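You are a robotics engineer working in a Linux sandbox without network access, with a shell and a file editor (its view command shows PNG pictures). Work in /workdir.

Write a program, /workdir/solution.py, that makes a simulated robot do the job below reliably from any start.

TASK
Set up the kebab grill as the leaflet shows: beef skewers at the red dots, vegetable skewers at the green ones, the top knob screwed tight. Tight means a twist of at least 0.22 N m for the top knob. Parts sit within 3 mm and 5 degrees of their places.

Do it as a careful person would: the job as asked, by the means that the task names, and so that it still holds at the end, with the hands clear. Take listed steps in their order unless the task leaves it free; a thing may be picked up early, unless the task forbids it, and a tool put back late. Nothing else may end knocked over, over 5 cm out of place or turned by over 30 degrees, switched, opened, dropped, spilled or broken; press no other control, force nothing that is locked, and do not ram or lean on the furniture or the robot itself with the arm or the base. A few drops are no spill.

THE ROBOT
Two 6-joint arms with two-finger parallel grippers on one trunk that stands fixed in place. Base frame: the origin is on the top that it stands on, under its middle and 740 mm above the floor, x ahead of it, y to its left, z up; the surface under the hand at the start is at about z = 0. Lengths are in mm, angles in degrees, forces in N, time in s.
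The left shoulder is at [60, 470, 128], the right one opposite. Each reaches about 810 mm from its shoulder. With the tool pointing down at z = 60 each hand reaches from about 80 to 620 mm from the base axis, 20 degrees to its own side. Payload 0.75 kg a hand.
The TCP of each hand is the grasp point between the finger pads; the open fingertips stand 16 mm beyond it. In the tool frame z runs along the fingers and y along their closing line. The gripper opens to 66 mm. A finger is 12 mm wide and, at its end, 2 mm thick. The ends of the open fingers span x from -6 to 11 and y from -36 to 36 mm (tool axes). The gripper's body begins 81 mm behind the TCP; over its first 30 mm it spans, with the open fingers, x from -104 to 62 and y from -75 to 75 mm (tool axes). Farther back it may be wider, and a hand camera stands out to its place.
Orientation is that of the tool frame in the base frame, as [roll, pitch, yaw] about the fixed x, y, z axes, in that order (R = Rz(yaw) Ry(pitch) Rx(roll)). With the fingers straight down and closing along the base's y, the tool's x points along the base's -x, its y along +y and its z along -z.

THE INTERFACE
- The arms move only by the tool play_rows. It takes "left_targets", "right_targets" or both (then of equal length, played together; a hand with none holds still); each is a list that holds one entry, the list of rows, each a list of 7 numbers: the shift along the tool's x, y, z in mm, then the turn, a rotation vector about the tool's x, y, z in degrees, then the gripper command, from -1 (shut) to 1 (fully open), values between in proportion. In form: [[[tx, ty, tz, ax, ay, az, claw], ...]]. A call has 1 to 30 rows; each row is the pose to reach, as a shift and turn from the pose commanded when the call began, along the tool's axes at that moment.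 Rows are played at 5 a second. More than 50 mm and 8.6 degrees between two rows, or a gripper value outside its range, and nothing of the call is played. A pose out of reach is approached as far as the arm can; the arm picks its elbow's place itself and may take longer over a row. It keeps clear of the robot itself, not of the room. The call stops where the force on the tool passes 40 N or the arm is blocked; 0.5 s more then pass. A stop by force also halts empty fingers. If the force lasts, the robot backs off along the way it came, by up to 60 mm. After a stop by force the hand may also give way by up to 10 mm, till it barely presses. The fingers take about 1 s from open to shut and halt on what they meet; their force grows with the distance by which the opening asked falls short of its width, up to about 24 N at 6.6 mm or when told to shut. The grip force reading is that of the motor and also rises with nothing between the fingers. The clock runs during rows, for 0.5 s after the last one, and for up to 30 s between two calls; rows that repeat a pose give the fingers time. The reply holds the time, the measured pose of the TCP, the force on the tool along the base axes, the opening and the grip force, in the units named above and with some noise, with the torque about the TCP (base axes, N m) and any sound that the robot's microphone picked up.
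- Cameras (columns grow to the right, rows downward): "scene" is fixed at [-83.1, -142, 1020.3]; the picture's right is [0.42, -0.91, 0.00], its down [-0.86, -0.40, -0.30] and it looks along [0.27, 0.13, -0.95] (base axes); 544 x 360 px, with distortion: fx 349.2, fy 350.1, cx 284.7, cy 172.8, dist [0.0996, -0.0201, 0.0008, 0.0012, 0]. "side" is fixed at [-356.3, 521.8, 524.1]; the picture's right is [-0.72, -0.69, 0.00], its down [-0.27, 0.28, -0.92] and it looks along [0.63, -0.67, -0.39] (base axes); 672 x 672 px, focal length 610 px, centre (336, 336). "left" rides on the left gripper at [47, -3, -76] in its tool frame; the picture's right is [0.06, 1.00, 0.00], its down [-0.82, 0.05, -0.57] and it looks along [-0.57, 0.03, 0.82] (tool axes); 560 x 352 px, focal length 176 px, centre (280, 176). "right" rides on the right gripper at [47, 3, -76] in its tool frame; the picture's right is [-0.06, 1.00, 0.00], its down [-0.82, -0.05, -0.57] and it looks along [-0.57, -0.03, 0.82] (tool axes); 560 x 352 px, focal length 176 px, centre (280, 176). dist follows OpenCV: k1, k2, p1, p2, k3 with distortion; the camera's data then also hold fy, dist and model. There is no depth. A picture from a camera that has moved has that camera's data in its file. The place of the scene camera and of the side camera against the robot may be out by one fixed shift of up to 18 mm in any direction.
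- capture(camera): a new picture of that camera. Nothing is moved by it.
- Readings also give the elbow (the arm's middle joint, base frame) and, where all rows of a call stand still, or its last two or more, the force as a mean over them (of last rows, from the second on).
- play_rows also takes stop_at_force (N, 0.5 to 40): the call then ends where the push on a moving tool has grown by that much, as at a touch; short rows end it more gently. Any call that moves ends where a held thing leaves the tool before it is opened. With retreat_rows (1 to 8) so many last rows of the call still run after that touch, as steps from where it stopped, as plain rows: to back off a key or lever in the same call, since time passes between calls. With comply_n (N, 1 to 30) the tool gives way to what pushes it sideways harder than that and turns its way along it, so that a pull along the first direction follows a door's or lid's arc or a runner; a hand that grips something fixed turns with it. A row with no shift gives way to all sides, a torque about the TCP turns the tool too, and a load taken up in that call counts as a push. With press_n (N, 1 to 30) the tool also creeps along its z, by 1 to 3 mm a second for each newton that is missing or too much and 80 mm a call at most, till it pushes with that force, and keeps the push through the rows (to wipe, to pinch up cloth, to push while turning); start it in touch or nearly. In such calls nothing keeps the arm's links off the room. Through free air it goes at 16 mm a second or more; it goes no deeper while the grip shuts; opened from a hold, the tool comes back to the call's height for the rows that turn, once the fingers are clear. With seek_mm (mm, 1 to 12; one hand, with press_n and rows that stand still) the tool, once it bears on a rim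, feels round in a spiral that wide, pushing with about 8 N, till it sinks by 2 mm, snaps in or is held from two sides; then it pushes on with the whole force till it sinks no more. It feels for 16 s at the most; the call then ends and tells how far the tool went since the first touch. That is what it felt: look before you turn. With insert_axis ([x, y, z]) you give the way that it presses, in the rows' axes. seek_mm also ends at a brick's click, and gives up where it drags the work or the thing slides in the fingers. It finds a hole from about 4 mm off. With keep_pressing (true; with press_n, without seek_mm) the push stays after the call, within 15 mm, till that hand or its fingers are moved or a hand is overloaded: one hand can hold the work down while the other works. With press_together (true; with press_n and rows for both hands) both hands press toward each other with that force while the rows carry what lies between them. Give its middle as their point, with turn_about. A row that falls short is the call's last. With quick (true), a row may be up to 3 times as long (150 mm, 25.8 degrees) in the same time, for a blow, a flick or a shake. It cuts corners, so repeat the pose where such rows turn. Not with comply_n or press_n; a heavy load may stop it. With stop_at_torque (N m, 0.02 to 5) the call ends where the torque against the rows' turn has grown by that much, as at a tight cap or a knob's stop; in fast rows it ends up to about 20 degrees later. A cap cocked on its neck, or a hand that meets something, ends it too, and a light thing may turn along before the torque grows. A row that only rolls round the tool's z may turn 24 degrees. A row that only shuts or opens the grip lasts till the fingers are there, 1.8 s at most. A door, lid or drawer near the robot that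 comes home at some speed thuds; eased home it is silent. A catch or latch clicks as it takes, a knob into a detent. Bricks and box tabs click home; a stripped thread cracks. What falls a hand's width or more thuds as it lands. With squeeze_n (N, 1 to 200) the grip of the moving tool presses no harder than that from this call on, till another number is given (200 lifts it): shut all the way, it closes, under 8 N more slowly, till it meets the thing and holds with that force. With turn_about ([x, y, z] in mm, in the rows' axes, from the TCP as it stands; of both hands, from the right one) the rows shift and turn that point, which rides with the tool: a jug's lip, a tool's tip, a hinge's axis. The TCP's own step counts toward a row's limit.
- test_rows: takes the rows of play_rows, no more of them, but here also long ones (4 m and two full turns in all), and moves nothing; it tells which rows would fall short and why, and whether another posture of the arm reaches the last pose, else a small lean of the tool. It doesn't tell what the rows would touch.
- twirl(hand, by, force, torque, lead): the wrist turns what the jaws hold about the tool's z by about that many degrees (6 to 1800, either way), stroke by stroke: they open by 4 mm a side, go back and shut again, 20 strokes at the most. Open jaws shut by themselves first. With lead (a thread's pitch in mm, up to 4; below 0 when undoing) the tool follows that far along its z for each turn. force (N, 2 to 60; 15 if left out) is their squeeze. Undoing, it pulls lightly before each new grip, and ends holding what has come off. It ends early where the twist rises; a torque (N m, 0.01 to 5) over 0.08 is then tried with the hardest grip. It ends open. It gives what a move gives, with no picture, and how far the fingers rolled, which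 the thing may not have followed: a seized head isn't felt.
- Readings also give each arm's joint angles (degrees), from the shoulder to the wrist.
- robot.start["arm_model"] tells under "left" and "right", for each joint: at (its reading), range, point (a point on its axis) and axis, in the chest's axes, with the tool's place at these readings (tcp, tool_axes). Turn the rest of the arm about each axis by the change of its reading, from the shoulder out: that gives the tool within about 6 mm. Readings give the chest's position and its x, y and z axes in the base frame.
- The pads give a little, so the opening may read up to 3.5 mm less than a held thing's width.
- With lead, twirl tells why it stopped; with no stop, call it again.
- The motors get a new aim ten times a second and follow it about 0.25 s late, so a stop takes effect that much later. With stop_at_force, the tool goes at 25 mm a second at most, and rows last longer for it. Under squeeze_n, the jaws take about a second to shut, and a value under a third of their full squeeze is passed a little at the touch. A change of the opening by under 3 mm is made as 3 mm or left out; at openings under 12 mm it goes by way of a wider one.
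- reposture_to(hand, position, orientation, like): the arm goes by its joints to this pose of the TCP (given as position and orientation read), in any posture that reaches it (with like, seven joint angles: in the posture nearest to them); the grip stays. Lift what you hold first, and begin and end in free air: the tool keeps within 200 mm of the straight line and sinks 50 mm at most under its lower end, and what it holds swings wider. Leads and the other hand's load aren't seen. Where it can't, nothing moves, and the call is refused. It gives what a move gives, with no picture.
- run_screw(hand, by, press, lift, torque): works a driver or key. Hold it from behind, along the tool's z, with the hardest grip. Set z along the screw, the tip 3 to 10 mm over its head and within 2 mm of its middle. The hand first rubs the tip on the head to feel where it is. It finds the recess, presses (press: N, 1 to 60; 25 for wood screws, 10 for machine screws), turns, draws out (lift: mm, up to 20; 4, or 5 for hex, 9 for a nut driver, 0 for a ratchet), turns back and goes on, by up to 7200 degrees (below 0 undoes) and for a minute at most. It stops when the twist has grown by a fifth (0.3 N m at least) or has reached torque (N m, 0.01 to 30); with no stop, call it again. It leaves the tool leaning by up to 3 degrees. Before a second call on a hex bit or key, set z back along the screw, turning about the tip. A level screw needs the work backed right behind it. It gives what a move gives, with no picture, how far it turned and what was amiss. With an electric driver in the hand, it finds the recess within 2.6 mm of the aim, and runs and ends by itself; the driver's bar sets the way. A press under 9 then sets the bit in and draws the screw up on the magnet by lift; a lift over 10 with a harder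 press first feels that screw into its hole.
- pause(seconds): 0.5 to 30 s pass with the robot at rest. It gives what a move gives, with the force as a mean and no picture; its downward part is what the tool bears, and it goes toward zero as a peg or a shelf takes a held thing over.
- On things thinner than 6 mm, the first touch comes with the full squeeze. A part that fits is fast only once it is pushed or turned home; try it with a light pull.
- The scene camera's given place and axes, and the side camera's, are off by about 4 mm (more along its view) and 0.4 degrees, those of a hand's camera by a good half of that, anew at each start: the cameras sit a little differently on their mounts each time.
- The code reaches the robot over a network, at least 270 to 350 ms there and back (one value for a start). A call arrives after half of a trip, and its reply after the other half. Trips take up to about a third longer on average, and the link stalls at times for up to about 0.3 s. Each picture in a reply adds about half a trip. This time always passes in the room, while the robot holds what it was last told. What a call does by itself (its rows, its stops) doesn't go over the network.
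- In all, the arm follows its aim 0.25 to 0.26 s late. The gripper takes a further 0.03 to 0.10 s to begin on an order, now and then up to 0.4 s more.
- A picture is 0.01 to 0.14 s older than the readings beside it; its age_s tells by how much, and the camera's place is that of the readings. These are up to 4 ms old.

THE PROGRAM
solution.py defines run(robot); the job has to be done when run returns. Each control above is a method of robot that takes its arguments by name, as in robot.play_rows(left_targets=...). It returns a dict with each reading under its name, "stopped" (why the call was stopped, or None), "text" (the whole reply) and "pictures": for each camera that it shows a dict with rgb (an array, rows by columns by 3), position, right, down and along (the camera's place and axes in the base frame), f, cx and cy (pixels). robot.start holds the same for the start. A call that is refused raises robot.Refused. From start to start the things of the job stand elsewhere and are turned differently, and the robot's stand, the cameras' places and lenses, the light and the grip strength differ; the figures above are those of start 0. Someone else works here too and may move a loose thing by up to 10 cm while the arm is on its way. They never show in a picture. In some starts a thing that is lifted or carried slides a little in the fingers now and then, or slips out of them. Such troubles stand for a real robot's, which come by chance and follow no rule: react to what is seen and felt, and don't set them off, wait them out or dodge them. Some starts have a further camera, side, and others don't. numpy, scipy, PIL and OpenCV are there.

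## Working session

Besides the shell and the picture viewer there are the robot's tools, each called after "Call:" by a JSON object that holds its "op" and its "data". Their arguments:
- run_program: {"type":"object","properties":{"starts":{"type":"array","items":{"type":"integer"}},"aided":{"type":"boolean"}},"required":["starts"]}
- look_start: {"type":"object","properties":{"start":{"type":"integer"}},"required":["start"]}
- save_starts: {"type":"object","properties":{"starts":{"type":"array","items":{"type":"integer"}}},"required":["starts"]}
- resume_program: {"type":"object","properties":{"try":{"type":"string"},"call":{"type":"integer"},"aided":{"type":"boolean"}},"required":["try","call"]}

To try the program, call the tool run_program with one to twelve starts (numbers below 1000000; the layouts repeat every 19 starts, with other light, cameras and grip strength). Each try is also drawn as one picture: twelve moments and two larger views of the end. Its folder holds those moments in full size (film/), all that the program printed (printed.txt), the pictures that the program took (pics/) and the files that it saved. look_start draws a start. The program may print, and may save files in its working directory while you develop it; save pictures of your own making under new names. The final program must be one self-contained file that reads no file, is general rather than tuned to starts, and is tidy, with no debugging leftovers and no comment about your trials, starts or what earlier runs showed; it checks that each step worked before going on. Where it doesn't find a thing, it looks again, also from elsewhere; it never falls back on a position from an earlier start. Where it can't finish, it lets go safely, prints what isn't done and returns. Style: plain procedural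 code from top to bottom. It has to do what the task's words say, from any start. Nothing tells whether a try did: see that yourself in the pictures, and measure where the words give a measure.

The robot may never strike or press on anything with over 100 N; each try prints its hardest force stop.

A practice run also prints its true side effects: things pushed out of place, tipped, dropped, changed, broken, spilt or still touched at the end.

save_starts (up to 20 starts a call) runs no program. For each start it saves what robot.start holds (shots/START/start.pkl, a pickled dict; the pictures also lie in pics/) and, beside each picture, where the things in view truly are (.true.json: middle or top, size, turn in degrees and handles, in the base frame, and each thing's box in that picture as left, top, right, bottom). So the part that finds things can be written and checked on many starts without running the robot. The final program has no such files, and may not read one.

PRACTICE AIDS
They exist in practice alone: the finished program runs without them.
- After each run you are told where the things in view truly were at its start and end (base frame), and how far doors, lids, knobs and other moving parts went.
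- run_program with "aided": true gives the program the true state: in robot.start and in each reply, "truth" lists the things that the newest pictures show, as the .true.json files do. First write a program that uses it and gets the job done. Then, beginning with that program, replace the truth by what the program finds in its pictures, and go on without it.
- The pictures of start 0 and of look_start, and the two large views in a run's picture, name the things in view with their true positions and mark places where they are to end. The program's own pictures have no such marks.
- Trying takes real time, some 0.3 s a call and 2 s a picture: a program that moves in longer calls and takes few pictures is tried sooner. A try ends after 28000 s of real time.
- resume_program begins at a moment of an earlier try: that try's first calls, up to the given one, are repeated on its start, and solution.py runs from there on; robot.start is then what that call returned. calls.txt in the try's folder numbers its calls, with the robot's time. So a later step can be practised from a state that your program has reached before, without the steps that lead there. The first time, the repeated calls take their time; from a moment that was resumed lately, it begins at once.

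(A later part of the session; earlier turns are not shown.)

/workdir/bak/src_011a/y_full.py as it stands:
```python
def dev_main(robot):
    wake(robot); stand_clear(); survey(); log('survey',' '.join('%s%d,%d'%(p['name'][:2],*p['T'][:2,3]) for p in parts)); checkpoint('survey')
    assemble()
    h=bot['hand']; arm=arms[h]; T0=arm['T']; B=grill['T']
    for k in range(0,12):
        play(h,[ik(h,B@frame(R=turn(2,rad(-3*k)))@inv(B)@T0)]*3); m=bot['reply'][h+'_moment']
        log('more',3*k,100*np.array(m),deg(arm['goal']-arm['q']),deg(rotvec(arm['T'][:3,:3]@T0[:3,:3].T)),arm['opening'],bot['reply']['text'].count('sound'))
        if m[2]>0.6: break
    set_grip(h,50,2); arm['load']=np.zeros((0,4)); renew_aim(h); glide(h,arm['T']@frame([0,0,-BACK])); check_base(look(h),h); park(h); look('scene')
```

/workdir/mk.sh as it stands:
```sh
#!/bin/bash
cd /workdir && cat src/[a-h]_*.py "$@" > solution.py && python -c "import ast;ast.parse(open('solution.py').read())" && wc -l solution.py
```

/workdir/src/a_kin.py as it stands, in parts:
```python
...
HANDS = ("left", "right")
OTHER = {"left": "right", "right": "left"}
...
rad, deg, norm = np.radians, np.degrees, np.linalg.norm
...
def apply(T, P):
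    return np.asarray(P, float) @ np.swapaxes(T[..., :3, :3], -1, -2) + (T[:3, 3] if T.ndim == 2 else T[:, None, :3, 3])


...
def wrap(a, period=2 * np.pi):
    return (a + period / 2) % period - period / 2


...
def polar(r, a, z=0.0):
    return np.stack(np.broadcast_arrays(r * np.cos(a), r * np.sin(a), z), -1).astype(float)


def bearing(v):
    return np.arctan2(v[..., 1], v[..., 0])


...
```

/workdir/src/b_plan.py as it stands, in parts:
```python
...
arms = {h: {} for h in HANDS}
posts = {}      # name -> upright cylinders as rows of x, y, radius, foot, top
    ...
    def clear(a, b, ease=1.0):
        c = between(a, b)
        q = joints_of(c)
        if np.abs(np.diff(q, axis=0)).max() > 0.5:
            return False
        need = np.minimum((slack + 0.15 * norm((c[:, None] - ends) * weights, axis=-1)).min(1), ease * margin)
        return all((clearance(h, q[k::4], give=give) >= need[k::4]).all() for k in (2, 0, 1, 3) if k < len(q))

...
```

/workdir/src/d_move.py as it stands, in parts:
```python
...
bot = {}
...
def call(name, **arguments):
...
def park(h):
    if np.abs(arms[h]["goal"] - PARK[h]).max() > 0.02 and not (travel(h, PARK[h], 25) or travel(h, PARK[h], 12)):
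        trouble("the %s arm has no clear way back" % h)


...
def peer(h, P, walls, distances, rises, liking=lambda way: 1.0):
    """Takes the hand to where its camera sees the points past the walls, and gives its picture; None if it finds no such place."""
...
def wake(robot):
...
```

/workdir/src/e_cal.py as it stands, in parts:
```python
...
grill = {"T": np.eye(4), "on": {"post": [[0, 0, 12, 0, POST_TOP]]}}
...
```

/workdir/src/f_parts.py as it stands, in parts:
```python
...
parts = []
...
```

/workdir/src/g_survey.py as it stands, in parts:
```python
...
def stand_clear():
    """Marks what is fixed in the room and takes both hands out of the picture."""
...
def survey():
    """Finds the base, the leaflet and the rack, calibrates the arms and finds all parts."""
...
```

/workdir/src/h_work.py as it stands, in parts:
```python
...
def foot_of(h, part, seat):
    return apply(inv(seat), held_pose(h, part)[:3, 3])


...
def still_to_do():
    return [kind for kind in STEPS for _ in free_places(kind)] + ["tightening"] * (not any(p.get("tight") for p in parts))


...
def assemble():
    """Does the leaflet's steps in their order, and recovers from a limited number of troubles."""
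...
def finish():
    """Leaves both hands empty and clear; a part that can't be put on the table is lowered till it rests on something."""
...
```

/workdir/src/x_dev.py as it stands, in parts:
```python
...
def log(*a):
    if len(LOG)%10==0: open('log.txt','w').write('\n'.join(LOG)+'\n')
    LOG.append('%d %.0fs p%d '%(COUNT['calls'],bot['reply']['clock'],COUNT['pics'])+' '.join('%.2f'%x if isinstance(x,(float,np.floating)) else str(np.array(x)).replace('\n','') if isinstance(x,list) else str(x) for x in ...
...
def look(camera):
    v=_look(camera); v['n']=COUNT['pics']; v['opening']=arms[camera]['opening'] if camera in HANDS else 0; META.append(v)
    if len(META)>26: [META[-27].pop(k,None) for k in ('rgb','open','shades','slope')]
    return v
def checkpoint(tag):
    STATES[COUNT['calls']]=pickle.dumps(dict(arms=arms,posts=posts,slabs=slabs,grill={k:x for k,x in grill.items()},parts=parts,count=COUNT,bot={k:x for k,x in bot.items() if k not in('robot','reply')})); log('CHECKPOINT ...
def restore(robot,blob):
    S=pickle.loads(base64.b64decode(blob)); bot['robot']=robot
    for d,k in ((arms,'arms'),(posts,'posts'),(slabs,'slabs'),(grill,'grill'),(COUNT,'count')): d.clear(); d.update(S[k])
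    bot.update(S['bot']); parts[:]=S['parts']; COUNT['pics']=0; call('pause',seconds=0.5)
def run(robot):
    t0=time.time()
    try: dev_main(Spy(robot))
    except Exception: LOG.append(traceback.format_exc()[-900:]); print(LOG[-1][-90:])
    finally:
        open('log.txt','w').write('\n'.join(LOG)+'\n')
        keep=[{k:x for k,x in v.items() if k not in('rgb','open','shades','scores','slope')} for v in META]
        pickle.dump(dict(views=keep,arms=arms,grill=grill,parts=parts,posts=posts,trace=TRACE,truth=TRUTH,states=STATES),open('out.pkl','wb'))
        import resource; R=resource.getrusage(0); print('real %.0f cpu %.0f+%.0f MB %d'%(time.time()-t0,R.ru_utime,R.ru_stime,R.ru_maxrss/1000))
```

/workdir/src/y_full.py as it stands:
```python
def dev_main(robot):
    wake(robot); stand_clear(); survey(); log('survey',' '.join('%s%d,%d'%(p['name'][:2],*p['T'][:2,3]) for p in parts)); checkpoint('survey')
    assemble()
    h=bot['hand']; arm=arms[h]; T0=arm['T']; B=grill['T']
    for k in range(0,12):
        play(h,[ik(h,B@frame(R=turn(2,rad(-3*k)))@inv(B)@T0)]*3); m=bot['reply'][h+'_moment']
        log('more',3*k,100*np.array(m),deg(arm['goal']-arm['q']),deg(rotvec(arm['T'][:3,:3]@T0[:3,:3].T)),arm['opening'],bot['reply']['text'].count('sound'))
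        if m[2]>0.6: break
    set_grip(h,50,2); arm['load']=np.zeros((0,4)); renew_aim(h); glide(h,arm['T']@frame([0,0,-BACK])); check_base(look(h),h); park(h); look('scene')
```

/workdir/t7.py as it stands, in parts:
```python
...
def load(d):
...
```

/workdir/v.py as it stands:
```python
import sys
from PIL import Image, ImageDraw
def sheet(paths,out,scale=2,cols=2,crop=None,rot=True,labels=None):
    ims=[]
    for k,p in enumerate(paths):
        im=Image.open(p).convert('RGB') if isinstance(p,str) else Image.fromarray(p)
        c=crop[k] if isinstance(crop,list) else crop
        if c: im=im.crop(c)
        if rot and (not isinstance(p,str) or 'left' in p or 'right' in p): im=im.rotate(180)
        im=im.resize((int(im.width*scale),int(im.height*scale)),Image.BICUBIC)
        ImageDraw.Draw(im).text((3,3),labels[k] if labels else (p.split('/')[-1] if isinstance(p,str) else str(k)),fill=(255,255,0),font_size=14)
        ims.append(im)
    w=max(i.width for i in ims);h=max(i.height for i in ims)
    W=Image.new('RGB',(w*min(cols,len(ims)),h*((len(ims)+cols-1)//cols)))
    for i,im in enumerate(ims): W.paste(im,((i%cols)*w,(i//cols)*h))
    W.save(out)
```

```bash
cd /workdir && python - <<'EOF'
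p='src/x_dev.py'; s=open(p).read()
s=s.replace("if k not in('robot','reply')})); log","if k not in('robot','reply','first scene')})); log")
s=s.replace("pickle.dumps(dict(arms=arms,","pickle.dumps(dict(arms={h:{k:x for k,x in a.items() if k!='blank'} for h,a in arms.items()},")
a=s.index("def restore"); b=s.index("def run(robot)")
s=s[:a]+'''def restore(robot,d,n):
    O=pickle.load(open(d+'/out.pkl','rb')); S=pickle.loads(O['states'][n]); bot['robot']=robot; cv2.setNumThreads(1)
    for d,k in ((arms,'arms'),(posts,'posts'),(slabs,'slabs'),(grill,'grill'),(COUNT,'count')): d.clear(); d.update(S[k])
    for h in HANDS: arms[h]['blank']=O['arms'][h]['blank']
    bot.update(S['bot']); bot['first scene']=np.float32(O['first']); parts[:]=S['parts']; COUNT['pics']=0; call('pause',seconds=0.5)
'''+s[b:]
s=s.replace("states=STATES)","states=STATES,first=np.uint8(bot.get('first scene',0)))")
open(p,'w').write(s)
open('src/y_full.py','w').write('''_leave=leave
def leave(h,part,place,seat):
    if part['kind']=='star' and foot_of(h,part,seat)[2]>4.5 and part['touches']<2:
        P=apply(grill['T'],np.vstack([polar(62,np.arange(6.),228),[[0,0,240]]]))
        for k in range(2):
            v=peer(OTHER[h],P,posts['mast'],(130,210),(-5,12) if k else (12,35))
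            if v: v.update(kind='star',G1=part['grasp'],holder=arms[h]['T'],stall=True)
        park(OTHER[h])
    return _leave(h,part,place,seat)
def dev_main(robot):
    wake(robot)
    try:
        stand_clear(); survey(); log('survey',' '.join('%s%d,%d'%(p['name'][:2],*p['T'][:2,3]) for p in parts)); checkpoint('survey')
        assemble()
    except RuntimeError as why: log('STOP',why); print('Stopped:',why)
    finish(); look('scene')
    print("Not done: " + ", ".join(still_to_do()) if still_to_do() else "done")
''')
EOF
./mk.sh src/x_dev.py src/y_full.py && cat replay.py | head -40
```

```text
2092 solution.py
"""Replays a recorded try through the program that made it, to get the told joint angles."""
import sys,pickle,glob,json,os,numpy as np
from PIL import Image
d=os.path.abspath(sys.argv[1]); code=open(d+'/solution.py').read(); s=int(d.split('start')[-1])
O=pickle.load(open(d+'/out.pkl','rb')); trace={n:r for n,_,r in O['trace']}
files=sorted(f for f in glob.glob(d+'/pics/*.png') if not f.split('/')[-1].startswith('000'))
def pic(f):
    j=json.load(open(f[:-4]+'.json')); j['rgb']=np.asarray(Image.open(f).convert('RGB')); return j
class R:
    class Refused(Exception): pass
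    def __init__(z): z.start=pickle.load(open('/workdir/shots/%d/start.pkl'%s,'rb')); z.n=0; z.p=0
    def capture(z,camera):
        z.n+=1; z.p+=1; assert z.n not in trace and camera in files[z.p-1],('diverged',z.n)
        return {'pictures':{camera:pic(files[z.p-1])},'truth':O['truth'][z.p]}
    def __getattr__(z,name):
        def f(**k):
            z.n+=1; assert z.n in trace,('diverged',z.n); return trace[z.n]
        return f
os.makedirs('/tmp/rp%d'%s,exist_ok=True); os.chdir('/tmp/rp%d'%s)
g={}; exec(code,g); REC=[]; aim=g['motor_aim']; play=g['play']; rows=[]
def motor_aim(h,q):
    a=aim(h,q); rows.append((q.copy(),a+g['arms'][h]['offset'],g['arms'][h]['way'].copy(),g['weight_torques'](h,q))); return a
def play2(h,qs,*a,**k):
    rows.clear(); r=play(h,qs,*a,**k); REC.append(dict(n=g['COUNT']['calls'],h=h,rows=list(rows),q=g['arms'][h]['q'].copy(),t=g['bot']['reply']['clock'],load=len(g['arms'][h]['load']))); return r
g['motor_aim']=motor_aim; g['play']=play2; g['run'](R()); pickle.dump(REC,open('/workdir/runs/rec%d.pkl'%s,'wb')); print(len(REC),REC[-1]['n'])
```

Call:
{"op": "run_program", "data": {"starts": [0,21,23,25,27,32,33,36,49], "aided": true}}

```text
start 0: the program ran to its end; ended at 1523 s after 648 calls; force stops 0; side effects: none; picture: runs/012_start0/film.png
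truly, at the start (base frame, mm): kebab grill base middle [310.0, -8.0, 127.0], turned -89.0 degrees; heater collar middle [470.0, -193.0, 10.0], turned -79.0 degrees; heater guard middle [482.0, 81.0, 82.0], turned 88.0 degrees; drip cup middle [156.0, -282.0, 21.0], turned -40.0 degrees; beef skewer middle [181.0, 241.0, 107.0], turned -70.0 degrees; drip cup middle [235.0, -370.0, 21.0], turned 145.0 degrees; vegetable skewer middle [202.0, 182.0, 107.0], turned -70.0 degrees; drip cup middle [408.0, -336.0, 21.0], turned -175.0 degrees; beef skewer middle [261.0, 203.0, 107.0], turned -70.0 degrees; drip cup middle [245.0, -218.0, 21.0], turned 139.0 degrees; vegetable skewer middle [240.0, 262.0, 107.0], turned -70.0 degrees; drip cup middle [331.0, -214.0, 21.0], turned -30.0 degrees; beef skewer middle [298.0, 283.0, 107.0], turned -70.0 degrees; drip cup middle [143.0, -20.0, 21.0], turned -140.0 degrees; vegetable skewer middle [319.0, 225.0, 107.0], turned -70.0 degrees; top star middle [478.0, 203.0, 8.0], turned 101.0 degrees
truly, at the end (base frame, mm): kebab grill base middle [310.0, -8.0, 127.0], turned -89.0 degrees; heater collar middle [310.0, -8.0, 55.0], turned 12.0 degrees; heater guard middle [310.0, -7.0, 139.0], turned 44.0 degrees; drip cup middle [369.0, -6.0, 66.0], turned -132.0 degrees; beef skewer middle [250.0, -10.0, 155.0], turned -101.0 degrees; drip cup middle [279.0, 44.0, 66.0], turned -103.0 degrees; vegetable skewer middle [369.0, -4.0, 155.0], turned -145.0 degrees; drip cup middle [340.0, -60.0, 66.0], turned 118.0 degrees; beef skewer middle [337.0, 46.0, 155.0], turned -79.0 degrees; drip cup middle [250.0, -8.0, 66.0], turned -153.0 degrees; vegetable skewer middle [277.0, 44.0, 155.0], turned -119.0 degrees; drip cup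 middle [280.0, -60.0, 66.0], turned -130.0 degrees; beef skewer middle [340.0, -57.0, 155.0], turned -14.0 degrees; drip cup middle [339.0, 44.0, 66.0], turned -112.0 degrees; vegetable skewer middle [282.0, -61.0, 155.0], turned -14.0 degrees; top star middle [309.0, -7.0, 230.0], turned 90.0 degrees
Trying again: a move was stopped in row 8 (right hand): the held thing left the tool; the commanded pose is now the measured one
done
real 3509 cpu 100+5 MB 444

start 21: the program ran to its end; ended at 1579 s after 623 calls; force stops 0; side effects: none; picture: runs/012_start21/film.png
truly, at the start (base frame, mm): kebab grill base middle [240.0, 50.0, 127.0], turned 177.0 degrees; heater collar middle [397.0, -117.0, 10.0], turned 152.0 degrees; heater guard middle [450.0, 252.0, 82.0], turned -84.0 degrees; drip cup middle [333.0, -242.0, 21.0], turned 104.0 degrees; beef skewer middle [258.0, 266.0, 107.0], turned -89.0 degrees; drip cup middle [63.0, -281.0, 21.0], turned 79.0 degrees; vegetable skewer middle [259.0, 204.0, 107.0], turned -89.0 degrees; drip cup middle [234.0, -179.0, 21.0], turned -29.0 degrees; beef skewer middle [321.0, 205.0, 107.0], turned -89.0 degrees; drip cup middle [168.0, -285.0, 21.0], turned -28.0 degrees; vegetable skewer middle [320.0, 267.0, 107.0], turned -89.0 degrees; drip cup middle [418.0, -316.0, 21.0], turned -21.0 degrees; beef skewer middle [382.0, 268.0, 107.0], turned -89.0 degrees; drip cup middle [265.0, -367.0, 21.0], turned 57.0 degrees; vegetable skewer middle [383.0, 206.0, 107.0], turned -89.0 degrees; top star middle [522.0, 121.0, 8.0], turned -96.0 degrees
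truly, at the end (base frame, mm): kebab grill base middle [261.0, 2.0, 127.0], turned 174.0 degrees; heater collar middle [262.0, 3.0, 55.0], turned 139.0 degrees; heater guard middle [262.0, 3.0, 139.0], turned -35.0 degrees; drip cup middle [316.0, 27.0, 66.0], turned 65.0 degrees; beef skewer middle [311.0, -30.0, 155.0], turned -85.0 degrees; drip cup middle [310.0, -33.0, 66.0], turned -55.0 degrees; vegetable skewer middle [210.0, 37.0, 155.0], turned -135.0 degrees; drip cup middle [267.0, 63.0, 66.0], turned -16.0 degrees; beef skewer middle [207.0, -24.0, 155.0], turned -146.0 degrees; drip cup middle [207.0, -22.0, 66.0], turned 114.0 degrees; vegetable skewer middle [257.0, -57.0, 155.0], turned -14.0 degrees; drip cup middle [212.0, 38.0, 66.0], turned 89.0 degrees; beef skewer middle [265.0, 65.0, 155.0], turned -93.0 degrees; drip cup middle [255.0, -57.0, 66.0], turned -36.0 degrees; vegetable skewer middle [316.0, 30.0, 155.0], turned -147.0 degrees; top star middle [261.0, 3.0, 230.0], turned -125.0 degrees
Trying again: a move was stopped in row 7 (right hand): the held thing left the tool; the commanded pose is now the measured one
done
real 3324 cpu 107+6 MB 446

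start 23: the program ran to its end; ended at 1416 s after 586 calls; force stops 0; side effects: none; picture: runs/012_start23/film.png
truly, at the start (base frame, mm): kebab grill base middle [270.0, 69.0, 127.0], turned -168.0 degrees; heater collar middle [428.0, -203.0, 10.0], turned -94.0 degrees; heater guard middle [188.0, -128.0, 82.0], turned -88.0 degrees; drip cup middle [211.0, -194.0, 21.0], turned 173.0 degrees; beef skewer middle [207.0, 339.0, 107.0], turned -109.0 degrees; drip cup middle [324.0, -112.0, 21.0], turned -78.0 degrees; vegetable skewer middle [187.0, 280.0, 107.0], turned -109.0 degrees; drip cup middle [381.0, -314.0, 21.0], turned 174.0 degrees; beef skewer middle [246.0, 260.0, 107.0], turned -109.0 degrees; drip cup middle [263.0, -325.0, 21.0], turned 105.0 degrees; vegetable skewer middle [266.0, 319.0, 107.0], turned -109.0 degrees; drip cup middle [155.0, -325.0, 21.0], turned 77.0 degrees; beef skewer middle [325.0, 299.0, 107.0], turned -109.0 degrees; drip cup middle [304.0, -189.0, 21.0], turned -83.0 degrees; vegetable skewer middle [305.0, 240.0, 107.0], turned -109.0 degrees; top star middle [541.0, 252.0, 8.0], turned -63.0 degrees
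truly, at the end (base frame, mm): kebab grill base middle [270.0, 69.0, 127.0], turned -168.0 degrees; heater collar middle [271.0, 70.0, 55.0], turned 3.0 degrees; heater guard middle [271.0, 71.0, 139.0], turned -58.0 degrees; drip cup middle [315.0, 110.0, 66.0], turned 100.0 degrees; beef skewer middle [325.0, 51.0, 155.0], turned 163.0 degrees; drip cup middle [258.0, 128.0, 66.0], turned -67.0 degrees; vegetable skewer middle [212.0, 85.0, 155.0], turned -135.0 degrees; drip cup middle [213.0, 88.0, 66.0], turned -54.0 degrees; beef skewer middle [227.0, 27.0, 155.0], turned -132.0 degrees; drip cup middle [282.0, 11.0, 66.0], turned 44.0 degrees; vegetable skewer middle [313.0, 110.0, 155.0], turned -113.0 degrees; drip cup middle [226.0, 30.0, 66.0], turned -97.0 degrees; beef skewer middle [256.0, 127.0, 155.0], turned -116.0 degrees; drip cup middle [328.0, 51.0, 66.0], turned 162.0 degrees; vegetable skewer middle [285.0, 11.0, 155.0], turned -78.0 degrees; top star middle [270.0, 69.0, 230.0], turned -108.0 degrees
done
real 3131 cpu 95+5 MB 439

start 25: the program ran to its end; ended at 1519 s after 647 calls; force stops 0; side effects: none; picture: runs/012_start25/film.png
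truly, at the start (base frame, mm): kebab grill base middle [238.0, 12.0, 127.0], turned -67.0 degrees; heater collar middle [480.0, -215.0, 10.0], turned -90.0 degrees; heater guard middle [493.0, -15.0, 82.0], turned 40.0 degrees; drip cup middle [126.0, -256.0, 21.0], turned -46.0 degrees; beef skewer middle [210.0, 255.0, 107.0], turned -71.0 degrees; drip cup middle [409.0, -351.0, 21.0], turned 89.0 degrees; vegetable skewer middle [230.0, 197.0, 107.0], turned -71.0 degrees; drip cup middle [260.0, -203.0, 21.0], turned -116.0 degrees; beef skewer middle [289.0, 217.0, 107.0], turned -71.0 degrees; drip cup middle [219.0, -289.0, 21.0], turned 5.0 degrees; vegetable skewer middle [268.0, 276.0, 107.0], turned -71.0 degrees; drip cup middle [369.0, -183.0, 21.0], turned -116.0 degrees; beef skewer middle [327.0, 296.0, 107.0], turned -71.0 degrees; drip cup middle [344.0, -276.0, 21.0], turned 7.0 degrees; vegetable skewer middle [347.0, 238.0, 107.0], turned -71.0 degrees; top star middle [563.0, 196.0, 8.0], turned 11.0 degrees
truly, at the end (base frame, mm): kebab grill base middle [238.0, 12.0, 127.0], turned -67.0 degrees; heater collar middle [239.0, 11.0, 55.0], turned 15.0 degrees; heater guard middle [238.0, 10.0, 139.0], turned 52.0 degrees; drip cup middle [245.0, 71.0, 66.0], turned -129.0 degrees; beef skewer middle [287.0, -23.0, 155.0], turned -111.0 degrees; drip cup middle [286.0, -25.0, 66.0], turned 25.0 degrees; vegetable skewer middle [233.0, -49.0, 155.0], turned -119.0 degrees; drip cup middle [183.0, -12.0, 66.0], turned 63.0 degrees; beef skewer middle [184.0, -14.0, 155.0], turned -78.0 degrees; drip cup middle [293.0, 36.0, 66.0], turned -60.0 degrees; vegetable skewer middle [188.0, 45.0, 155.0], turned -115.0 degrees; drip cup middle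 [231.0, -48.0, 66.0], turned 142.0 degrees; beef skewer middle [243.0, 71.0, 155.0], turned -78.0 degrees; drip cup middle [189.0, 47.0, 66.0], turned 138.0 degrees; vegetable skewer middle [291.0, 36.0, 155.0], turned -74.0 degrees; top star middle [238.0, 11.0, 230.0], turned -67.0 degrees
done
real 3345 cpu 101+5 MB 448

start 27: the program ran to its end; ended at 1333 s after 552 calls; force stops 0; side effects: none; picture: runs/012_start27/film.png
truly, at the start (base frame, mm): kebab grill base middle [248.0, 83.0, 127.0], turned -97.0 degrees; heater collar middle [407.0, -207.0, 10.0], turned -102.0 degrees; heater guard middle [432.0, 15.0, 82.0], turned -4.0 degrees; drip cup middle [212.0, -200.0, 21.0], turned -9.0 degrees; beef skewer middle [231.0, 303.0, 107.0], turned -82.0 degrees; drip cup middle [4.0, -106.0, 21.0], turned -95.0 degrees; vegetable skewer middle [240.0, 242.0, 107.0], turned -82.0 degrees; drip cup middle [103.0, -118.0, 21.0], turned -83.0 degrees; beef skewer middle [301.0, 250.0, 107.0], turned -82.0 degrees; drip cup middle [171.0, -314.0, 21.0], turned 31.0 degrees; vegetable skewer middle [293.0, 311.0, 107.0], turned -82.0 degrees; drip cup middle [409.0, -122.0, 21.0], turned -67.0 degrees; beef skewer middle [354.0, 320.0, 107.0], turned -82.0 degrees; drip cup middle [297.0, -258.0, 21.0], turned -46.0 degrees; vegetable skewer middle [363.0, 258.0, 107.0], turned -82.0 degrees; top star middle [535.0, 169.0, 8.0], turned -21.0 degrees
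truly, at the end (base frame, mm): kebab grill base middle [248.0, 83.0, 127.0], turned -97.0 degrees; heater collar middle [248.0, 83.0, 55.0], turned -113.0 degrees; heater guard middle [249.0, 84.0, 139.0], turned -47.0 degrees; drip cup middle [225.0, 139.0, 66.0], turned 18.0 degrees; beef skewer middle [188.0, 88.0, 155.0], turned -157.0 degrees; drip cup middle [211.0, 35.0, 66.0], turned -124.0 degrees; vegetable skewer middle [213.0, 34.0, 155.0], turned -97.0 degrees; drip cup middle [283.0, 132.0, 66.0], turned -87.0 degrees; beef skewer middle [272.0, 30.0, 155.0], turned -60.0 degrees; drip cup middle [307.0, 77.0, 66.0], turned -77.0 degrees; vegetable skewer middle [222.0, 138.0, 155.0], turned -57.0 degrees; drip cup middle [271.0, 28.0, 66.0], turned -66.0 degrees; beef skewer middle [281.0, 132.0, 155.0], turned -90.0 degrees; drip cup middle [188.0, 91.0, 66.0], turned 96.0 degrees; vegetable skewer middle [306.0, 79.0, 155.0], turned -99.0 degrees; top star middle [247.0, 84.0, 230.0], turned -36.0 degrees
done
real 3088 cpu 90+5 MB 445

start 32: the program ran to its end; ended at 1389 s after 587 calls; force stops 0; side effects: none; picture: runs/012_start32/film.png
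truly, at the start (base frame, mm): kebab grill base middle [316.0, 28.0, 127.0], turned 180.0 degrees; heater collar middle [474.0, -73.0, 10.0], turned -4.0 degrees; heater guard middle [555.0, 60.0, 82.0], turned -125.0 degrees; drip cup middle [144.0, -208.0, 21.0], turned -122.0 degrees; beef skewer middle [204.0, 233.0, 107.0], turned -63.0 degrees; drip cup middle [163.0, -308.0, 21.0], turned 19.0 degrees; vegetable skewer middle [232.0, 178.0, 107.0], turned -63.0 degrees; drip cup middle [265.0, -192.0, 21.0], turned 104.0 degrees; beef skewer middle [287.0, 206.0, 107.0], turned -63.0 degrees; drip cup middle [102.0, -16.0, 21.0], turned 135.0 degrees; vegetable skewer middle [259.0, 261.0, 107.0], turned -63.0 degrees; drip cup middle [434.0, -235.0, 21.0], turned 154.0 degrees; beef skewer middle [314.0, 290.0, 107.0], turned -63.0 degrees; drip cup middle [250.0, -313.0, 21.0], turned -116.0 degrees; vegetable skewer middle [343.0, 234.0, 107.0], turned -63.0 degrees; top star middle [549.0, 226.0, 8.0], turned -5.0 degrees
truly, at the end (base frame, mm): kebab grill base middle [316.0, 28.0, 127.0], turned 180.0 degrees; heater collar middle [316.0, 29.0, 55.0], turned 49.0 degrees; heater guard middle [316.0, 29.0, 139.0], turned -152.0 degrees; drip cup middle [316.0, 89.0, 66.0], turned -163.0 degrees; beef skewer middle [265.0, -5.0, 155.0], turned -98.0 degrees; drip cup middle [264.0, 58.0, 66.0], turned 151.0 degrees; vegetable skewer middle [318.0, -33.0, 155.0], turned -79.0 degrees; drip cup middle [316.0, -33.0, 66.0], turned -27.0 degrees; beef skewer middle [314.0, 86.0, 155.0], turned -72.0 degrees; drip cup middle [368.0, 58.0, 66.0], turned -146.0 degrees; vegetable skewer middle [262.0, 56.0, 155.0], turned 10.0 degrees; drip cup middle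 [263.0, -2.0, 66.0], turned -87.0 degrees; beef skewer middle [369.0, -1.0, 155.0], turned 0.0 degrees; drip cup middle [367.0, -3.0, 66.0], turned 149.0 degrees; vegetable skewer middle [367.0, 59.0, 155.0], turned -64.0 degrees; top star middle [316.0, 27.0, 230.0], turned -60.0 degrees
done
real 3218 cpu 96+5 MB 441

start 33: the program ran to its end; ended at 1518 s after 643 calls; force stops 0; side effects: none; picture: runs/012_start33/film.png
truly, at the start (base frame, mm): kebab grill base middle [279.0, 21.0, 127.0], turned -103.0 degrees; heater collar middle [306.0, -158.0, 10.0], turned -9.0 degrees; heater guard middle [419.0, -174.0, 82.0], turned -44.0 degrees; drip cup middle [154.0, -267.0, 21.0], turned -20.0 degrees; beef skewer middle [243.0, 254.0, 107.0], turned -79.0 degrees; drip cup middle [273.0, -255.0, 21.0], turned -26.0 degrees; vegetable skewer middle [254.0, 193.0, 107.0], turned -79.0 degrees; drip cup middle [105.0, -78.0, 21.0], turned 68.0 degrees; beef skewer middle [315.0, 204.0, 107.0], turned -79.0 degrees; drip cup middle [319.0, -365.0, 21.0], turned 51.0 degrees; vegetable skewer middle [304.0, 265.0, 107.0], turned -79.0 degrees; drip cup middle [444.0, -262.0, 21.0], turned 30.0 degrees; beef skewer middle [365.0, 276.0, 107.0], turned -79.0 degrees; drip cup middle [460.0, -37.0, 21.0], turned 171.0 degrees; vegetable skewer middle [376.0, 215.0, 107.0], turned -79.0 degrees; top star middle [521.0, 170.0, 8.0], turned 106.0 degrees
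truly, at the end (base frame, mm): kebab grill base middle [278.0, 21.0, 127.0], turned -102.0 degrees; heater collar middle [278.0, 20.0, 55.0], turned 18.0 degrees; heater guard middle [278.0, 19.0, 139.0], turned -73.0 degrees; drip cup middle [260.0, 78.0, 66.0], turned 88.0 degrees; beef skewer middle [218.0, 32.0, 155.0], turned -108.0 degrees; drip cup middle [237.0, -23.0, 66.0], turned 106.0 degrees; vegetable skewer middle [258.0, 77.0, 155.0], turned -128.0 degrees; drip cup middle [297.0, -37.0, 66.0], turned 45.0 degrees; beef skewer middle [299.0, -36.0, 155.0], turned -73.0 degrees; drip cup middle [220.0, 34.0, 66.0], turned -130.0 degrees; vegetable skewer middle [337.0, 10.0, 155.0], turned -46.0 degrees; drip cup middle [337.0, 8.0, 66.0], turned -72.0 degrees; beef skewer middle [316.0, 65.0, 155.0], turned -74.0 degrees; drip cup middle [319.0, 66.0, 66.0], turned 79.0 degrees; vegetable skewer middle [240.0, -25.0, 155.0], turned -117.0 degrees; top star middle [278.0, 20.0, 230.0], turned 78.0 degrees
Trying again: a move was stopped in row 8 (right hand): the held thing left the tool; the commanded pose is now the measured one
Trying again: a move was stopped in row 7 (right hand): the held thing left the tool; the commanded pose is now the measured one
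done
real 3315 cpu 115+6 MB 455

start 36: the program ran to its end; ended at 1531 s after 633 calls; force stops 0; side effects: none; picture: runs/012_start36/film.png
truly, at the start (base frame, mm): kebab grill base middle [295.0, -14.0, 127.0], turned -100.0 degrees; heater collar middle [432.0, -213.0, 10.0], turned -71.0 degrees; heater guard middle [468.0, 6.0, 82.0], turned -79.0 degrees; drip cup middle [240.0, -204.0, 21.0], turned -86.0 degrees; beef skewer middle [205.0, 231.0, 107.0], turned -85.0 degrees; drip cup middle [443.0, -364.0, 21.0], turned -71.0 degrees; vegetable skewer middle [210.0, 169.0, 107.0], turned -85.0 degrees; drip cup middle [346.0, -344.0, 21.0], turned -14.0 degrees; beef skewer middle [272.0, 174.0, 107.0], turned -85.0 degrees; drip cup middle [342.0, -240.0, 21.0], turned -164.0 degrees; vegetable skewer middle [267.0, 236.0, 107.0], turned -85.0 degrees; drip cup middle [219.0, -313.0, 21.0], turned -26.0 degrees; beef skewer middle [329.0, 241.0, 107.0], turned -85.0 degrees; drip cup middle [113.0, -207.0, 21.0], turned -178.0 degrees; vegetable skewer middle [334.0, 180.0, 107.0], turned -85.0 degrees; top star middle [527.0, 205.0, 8.0], turned 10.0 degrees
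truly, at the end (base frame, mm): kebab grill base middle [295.0, -14.0, 127.0], turned -100.0 degrees; heater collar middle [295.0, -15.0, 55.0], turned 34.0 degrees; heater guard middle [295.0, -15.0, 139.0], turned -77.0 degrees; drip cup middle [354.0, -24.0, 66.0], turned 178.0 degrees; beef skewer middle [334.0, 35.0, 155.0], turned -88.0 degrees; drip cup middle [316.0, -70.0, 66.0], turned 171.0 degrees; vegetable skewer middle [356.0, -23.0, 155.0], turned -162.0 degrees; drip cup middle [274.0, 42.0, 66.0], turned 128.0 degrees; beef skewer middle [238.0, -4.0, 155.0], turned -97.0 degrees; drip cup middle [256.0, -60.0, 66.0], turned 0.0 degrees; vegetable skewer middle [273.0, 40.0, 155.0], turned -132.0 degrees; drip cup middle [236.0, -3.0, 66.0], turned 70.0 degrees; beef skewer middle [318.0, -71.0, 155.0], turned -34.0 degrees; drip cup middle [333.0, 32.0, 66.0], turned 115.0 degrees; vegetable skewer middle [258.0, -59.0, 155.0], turned -23.0 degrees; top star middle [295.0, -13.0, 230.0], turned -37.0 degrees
done
real 3452 cpu 97+5 MB 448

start 49: the program ran to its end; ended at 1475 s after 613 calls; force stops 0; side effects: none; picture: runs/012_start49/film.png
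truly, at the start (base frame, mm): kebab grill base middle [280.0, 12.0, 127.0], turned -83.0 degrees; heater collar middle [481.0, -182.0, 10.0], turned -87.0 degrees; heater guard middle [477.0, 11.0, 82.0], turned -92.0 degrees; drip cup middle [408.0, -182.0, 21.0], turned 91.0 degrees; beef skewer middle [286.0, 323.0, 107.0], turned -93.0 degrees; drip cup middle [118.0, -172.0, 21.0], turned 137.0 degrees; vegetable skewer middle [282.0, 261.0, 107.0], turned -93.0 degrees; drip cup middle [204.0, 209.0, 21.0], turned 12.0 degrees; beef skewer middle [344.0, 258.0, 107.0], turned -93.0 degrees; drip cup middle [308.0, -231.0, 21.0], turned 146.0 degrees; vegetable skewer middle [348.0, 320.0, 107.0], turned -93.0 degrees; drip cup middle [316.0, -328.0, 21.0], turned 11.0 degrees; beef skewer middle [409.0, 316.0, 107.0], turned -93.0 degrees; drip cup middle [142.0, -309.0, 21.0], turned -132.0 degrees; vegetable skewer middle [406.0, 254.0, 107.0], turned -93.0 degrees; top star middle [553.0, 167.0, 8.0], turned -114.0 degrees
truly, at the end (base frame, mm): kebab grill base middle [280.0, 12.0, 127.0], turned -83.0 degrees; heater collar middle [280.0, 12.0, 55.0], turned -23.0 degrees; heater guard middle [280.0, 12.0, 139.0], turned -82.0 degrees; drip cup middle [316.0, -35.0, 66.0], turned -21.0 degrees; beef skewer middle [300.0, 69.0, 155.0], turned -120.0 degrees; drip cup middle [340.0, 19.0, 66.0], turned 95.0 degrees; vegetable skewer middle [339.0, 23.0, 155.0], turned 162.0 degrees; drip cup middle [303.0, 68.0, 66.0], turned 129.0 degrees; beef skewer middle [221.0, 2.0, 155.0], turned -149.0 degrees; drip cup middle [256.0, -43.0, 66.0], turned 66.0 degrees; vegetable skewer middle [241.0, 58.0, 155.0], turned -156.0 degrees; drip cup middle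 [243.0, 60.0, 66.0], turned 140.0 degrees; beef skewer middle [319.0, -35.0, 155.0], turned -146.0 degrees; drip cup middle [220.0, 5.0, 66.0], turned -50.0 degrees; vegetable skewer middle [259.0, -45.0, 155.0], turned -164.0 degrees; top star middle [280.0, 11.0, 230.0], turned -140.0 degrees
done
real 3196 cpu 97+5 MB 438
```

```bash
cd /workdir && ls runs | tail -20 && cp -r src bak/src_012 && for s in 0 21 23 25 27 32 33 36 49; do echo "== $s"; grep -E "TROUBLE|STOP|LOOK FOR|scan|FIND BASE|PINCH|PUT DOWN|doubt" runs/012_start$s/log.txt | cut -c1-170; done
```

```text
010_start39
010_start40
010_start41
010_start43
010_start44
010_start46
010_start47
010_start49
010_start56
012_start0
012_start21
012_start23
012_start25
012_start27
012_start32
012_start33
012_start36
012_start49
rec47.pkl
rec49.pkl
== 0
217 528s p44 TROUBLE a move was stopped in row 8 (right hand): the held thing left the tool; the commanded pose is now the measured one
223 539s p45 LOOK FOR cup 2 [ 251.8 -217.5    0. ] [((240, -235), 0.82), ((197, -255), 0.18), ((237, -282), 0.1)]
226 546s p46 scan [ 240. -235.    0.] 0.84 [ 244.2 -235.4   -1.8] 0.00
== 21
175 526s p41 TROUBLE a move was stopped in row 7 (right hand): the held thing left the tool; the commanded pose is now the measured one
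181 537s p42 LOOK FOR cup 4 [ 330.6 -241.2    0. ] [((332, -242), 0.65), ((475, 317), 0.05), ((290, -222), 0.05)]
184 544s p43 scan [ 332.5 -242.5    0. ] 0.86 [ 329.6 -240.5    1.5] 0.00
== 23
52 189s p19 doubt guard 0.53 0.74 [ 195.2 -127.8    2. ]
== 25
== 27
== 32
== 33
92 270s p24 TROUBLE a move was stopped in row 8 (right hand): the held thing left the tool; the commanded pose is now the measured one
99 286s p25 LOOK FOR guard 1 [ 411.3 -170.7    0. ] [((422, -182), 0.55), ((520, -250), 0.11)]
102 292s p26 scan [ 422.5 -182.5    0. ] 0.73 [ 417.2 -176.3    0.4] 0.00
261 626s p52 TROUBLE a move was stopped in row 7 (right hand): the held thing left the tool; the commanded pose is now the measured one
267 638s p53 LOOK FOR cup 1 [ 97.5 -75.9   0. ] [((97, -82), 0.55), ((72, -42), 0.16), ((50, -85), 0.1)]
270 646s p54 scan [ 97.5 -82.5   0. ] 0.84 [ 93.  -71.3   0.6] 0.00
== 36
== 49
```

View /workdir/runs/012_start0/film.png

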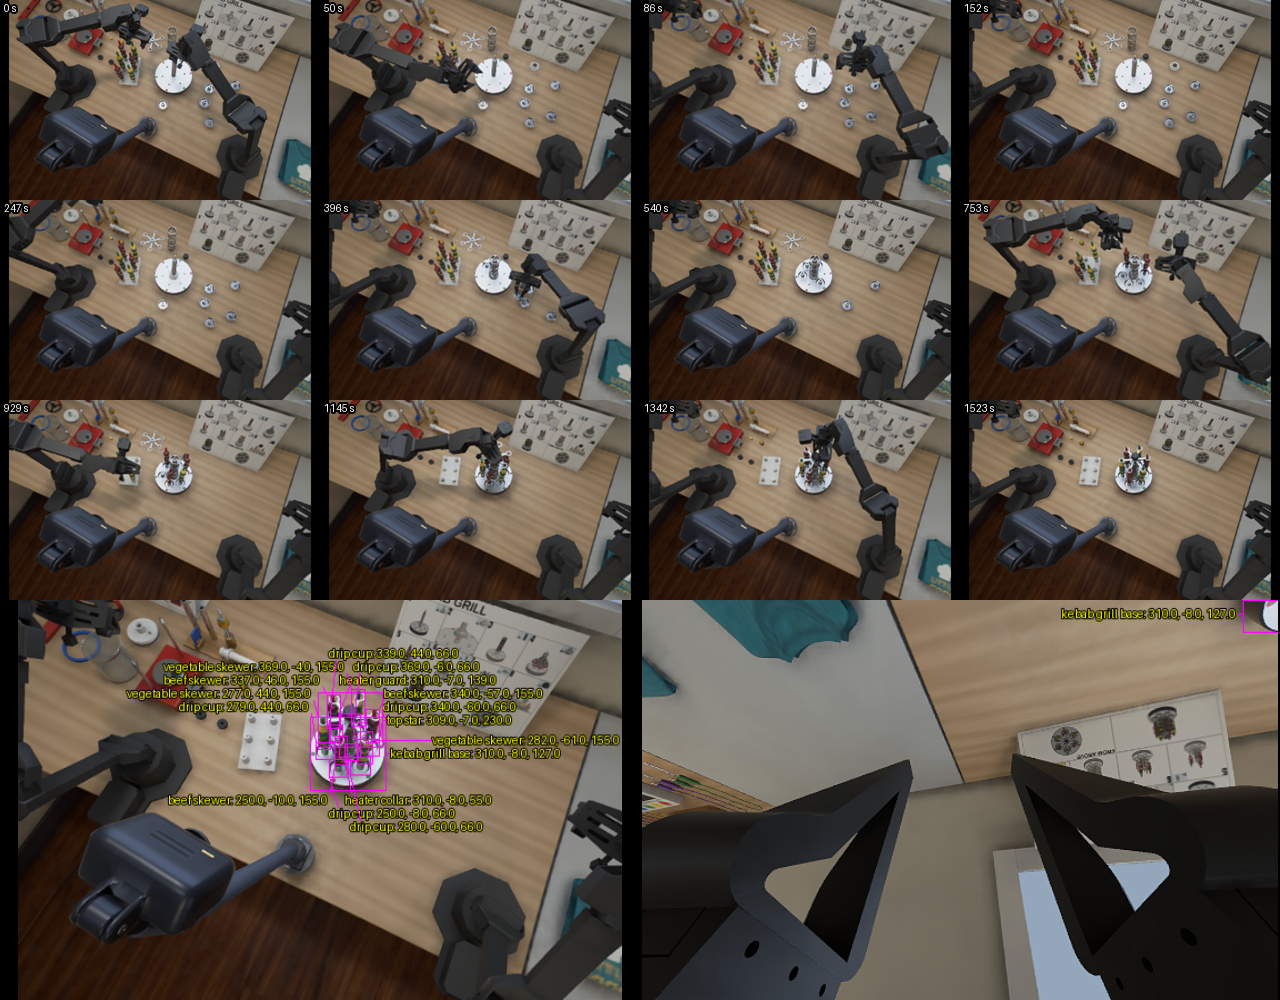

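```bash
cd /workdir && cat t55.py; python - <<'EOF'
import pickle
O=pickle.load(open('/workdir/runs/012_start0/out.pkl','rb'))
n=max(O['truth']); t=O['truth'][n]
print(type(t), len(t)); 
for x in (t if isinstance(t,list) else t['things'])[:5]: print(x)
EOF
ls runs/012_start0; cat runs/012_start0/printed.txt | tail -5
```

```text
from lib import *
for d in sorted(glob.glob('runs/009_start*'))+['runs/010_start47','runs/010_start49']:
    try: O=pickle.load(open(d+'/out.pkl','rb'))
    except Exception: continue
    out={}
    for n,tr in sorted(O['truth'].items()):
        if not tr: continue
        B=[t for t in tr if 'base' in t['name']]
        if not B: continue
        b=np.array(B[0]['centre'][:2])
        for t in tr:
            if 'skewer' in t['name']:
                p=np.array(t['centre'])[:2]-b
                if norm(p)<75 and abs(t['centre'][2]-155)<3:
                    a=bearing(p); k=np.round((a-rad(B[0]['yaw']+90))/(np.pi/3)); a0=rad(B[0]['yaw']+90)+k*np.pi/3
                    out.setdefault(int(k%6),[]).append((n,round(p@polar(1,a0)[:2]-60,1),round(p@polar(1,a0+np.pi/2)[:2],1),t.get('tilt')))
    if out: print(d[-2:]); [print('  ',k,[tuple(map(lambda x:None if x is None else float(x),o)) for o in (v[min(2,len(v)-1)],v[-1])]) for k,v in out.items()]
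<class 'list'> 16
{'name': 'kebab grill base', 'centre': [310.0, -8.0, 127.0], 'size': [206.0, 206.0, 254.0], 'yaw': -89.0, 'tilt': 0, 'foot_top_z': [0.0, 254.0]}
{'name': 'heater collar', 'centre': [310.0, -8.0, 55.0], 'size': [56.0, 56.0, 20.0], 'yaw': 12.0, 'tilt': 0, 'foot_top_z': [45.0, 65.0]}
{'name': 'heater guard', 'centre': [310.0, -7.0, 139.0], 'size': [46.0, 46.0, 164.0], 'yaw': 44.0, 'tilt': 0, 'foot_top_z': [57.0, 221.0]}
{'name': 'drip cup', 'centre': [369.0, -6.0, 66.0], 'size': [52.0, 49.0, 42.0], 'yaw': -132.0, 'tilt': 0, 'foot_top_z': [45.0, 87.0]}
{'name': 'beef skewer', 'centre': [250.0, -10.0, 155.0], 'size': [27.0, 26.0, 190.0], 'yaw': -101.0, 'tilt': 2, 'foot_top_z': [60.0, 250.0]}
calls.txt
film
film.png
log.txt
out.pkl
pics
printed.txt
solution.py
Trying again: a move was stopped in row 8 (right hand): the held thing left the tool; the commanded pose is now the measured one
done
real 3509 cpu 100+5 MB 444
```

```bash
cd /workdir && cat > t74.py <<'EOF'
# true end offsets against nominal places
from lib import *
for d in sys.argv[1:]:
    O=pickle.load(open(d+'/out.pkl','rb')); B=O['grill']['T']
    for label,n in (('end',max(O['truth'])),):
        tr=O['truth'][n]; b=[t for t in tr if 'base' in t['name']][0]; c=np.array(b['centre'][:2]); y0=rad(b['yaw']+90)
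        fine=y0+wrap(bearing(B[:3,0])-y0,np.pi/3)
        out=[]; cups={}
        for t in tr:
            p=np.array(t['centre'][:2])-c
            if 'cup' in t['name'] or 'skewer' in t['name']:
                k=int(np.round((bearing(p)-y0)/(np.pi/3)))%6; a=fine+k*np.pi/3
                r=(p@polar(1,a)[:2]-60,p@polar(1,a+np.pi/2)[:2])
                if 'cup' in t['name']: cups[k]=r
                else: out.append((k,t['name'][0],r,t['tilt']))
        st=[t for t in tr if 'star' in t['name']][0]
        print(d[-2:],'yawerr %.1f base %s'%(deg(fine-y0),(B[:2,3]-c).round(1)),'star',np.array(st['centre'][:2])-c,'%.1f'%deg(wrap(rad(st['yaw']+90)-fine,np.pi/3)),st['tilt'],'|',' '.join('%d%s(%.1f,%.1f)=%.1f/%d'%(k,n,*r,norm(r),tl) for k,n,r,tl in sorted(out)), '| cups max %.1f'%max(norm(r) for r in cups.values()),
          [ (t['name'][7:9],tuple(np.array(t['centre'][:2])-c),t['tilt']) for t in tr if 'heater' in t['name']].__repr__().replace('np.float64',''))
EOF
python t74.py runs/012_start*
```

```text
t0 yawerr 0.2 base [6.2 1.9] star [-1.  1.] -1.2 0 | 0v(-0.9,2.7)=2.9/1 1b(0.3,2.3)=2.4/2 2v(1.6,1.3)=2.0/2 3b(0.0,0.7)=0.7/2 4v(-0.1,1.0)=1.0/2 5b(-2.5,0.3)=2.6/2 | cups max 1.3 [('co', ((0.0), (0.0)), 0), ('gu', ((0.0), (1.0)), 0)]
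21 yawerr 0.3 base [-0.2 -1. ] star [0. 1.] 0.7 0 | 0v(-0.9,1.9)=2.1/2 1b(-0.7,3.2)=3.3/2 2v(1.6,2.9)=3.4/2 3b(3.1,2.3)=3.9/2 4v(1.8,1.4)=2.3/2 5b(-0.1,1.5)=1.5/2 | cups max 1.3 [('co', ((1.0), (1.0)), 0), ('gu', ((1.0), (1.0)), 0)]
23 yawerr -0.1 base [ 8.2 -0.2] star [0. 0.] 0.1 0 | 0v(-0.2,2.7)=2.7/2 1b(-2.1,-0.1)=2.1/2 2v(-0.6,1.8)=1.9/2 3b(-0.4,1.7)=1.7/2 4v(0.1,2.8)=2.8/2 5b(0.1,2.5)=2.5/2 | cups max 1.3 [('co', ((1.0), (1.0)), 0), ('gu', ((1.0), (2.0)), 0)]
25 yawerr 0.3 base [-0.9 -3. ] star [ 0. -1.] -0.3 0 | 0v(-1.8,1.1)=2.1/2 1b(-0.8,2.0)=2.1/2 2v(-0.2,3.5)=3.5/2 3b(-0.1,2.6)=2.6/2 4v(1.2,2.2)=2.5/2 5b(0.2,1.3)=1.3/2 | cups max 1.3 [('co', ((1.0), (-1.0)), 0), ('gu', ((0.0), (-2.0)), 0)]
27 yawerr 0.7 base [-0.9  2.7] star [-1.  1.] 0.3 0 | 0v(-1.9,2.3)=3.0/2 1b(-1.0,2.4)=2.6/2 2v(0.8,1.7)=1.8/2 3b(0.2,1.6)=1.6/2 4v(0.2,0.8)=0.8/2 5b(-1.8,0.6)=1.9/2 | cups max 1.6 [('co', ((0.0), (0.0)), 0), ('gu', ((1.0), (1.0)), 0)]
32 yawerr -0.4 base [-0.3 -0.9] star [ 0. -1.] 0.4 0 | 0v(1.0,2.4)=2.6/2 1b(0.4,1.8)=1.8/2 2v(-0.3,1.7)=1.8/2 3b(-2.0,2.4)=3.1/2 4v(0.7,3.1)=3.2/2 5b(0.6,3.5)=3.5/2 | cups max 1.1 [('co', ((0.0), (1.0)), 0), ('gu', ((0.0), (1.0)), 0)]
33 yawerr -0.9 base [-5.6  2. ] star [ 0. -1.] 0.9 0 | 0v(-0.0,2.4)=2.4/1 1b(-1.9,2.1)=2.8/2 2v(-0.6,2.6)=2.7/2 3b(0.9,2.7)=2.8/2 4v(-0.4,3.5)=3.5/2 5b(0.7,3.3)=3.4/2 | cups max 1.5 [('co', ((0.0), (-1.0)), 0), ('gu', ((0.0), (-2.0)), 0)]
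36 yawerr -0.1 base [-0.7 -1.2] star [0. 1.] 3.1 0 | 0v(1.6,1.8)=2.4/1 1b(2.6,1.7)=3.1/2 2v(-1.7,2.3)=2.9/2 3b(-2.1,0.1)=2.1/1 4v(-1.7,0.7)=1.9/2 5b(1.4,2.2)=2.6/2 | cups max 0.7 [('co', ((0.0), (-1.0)), 0), ('gu', ((0.0), (-1.0)), 0)]
49 yawerr 0.7 base [4.4 5. ] star [ 0. -1.] 2.3 0 | 0v(-0.1,3.0)=3.0/2 1b(0.3,3.2)=3.2/2 2v(0.2,2.8)=2.8/2 3b(-0.2,2.0)=2.0/2 4v(0.7,2.2)=2.3/2 5b(1.0,2.1)=2.4/2 | cups max 1.3 [('co', ((0.0), (0.0)), 0), ('gu', ((0.0), (0.0)), 0)]
```

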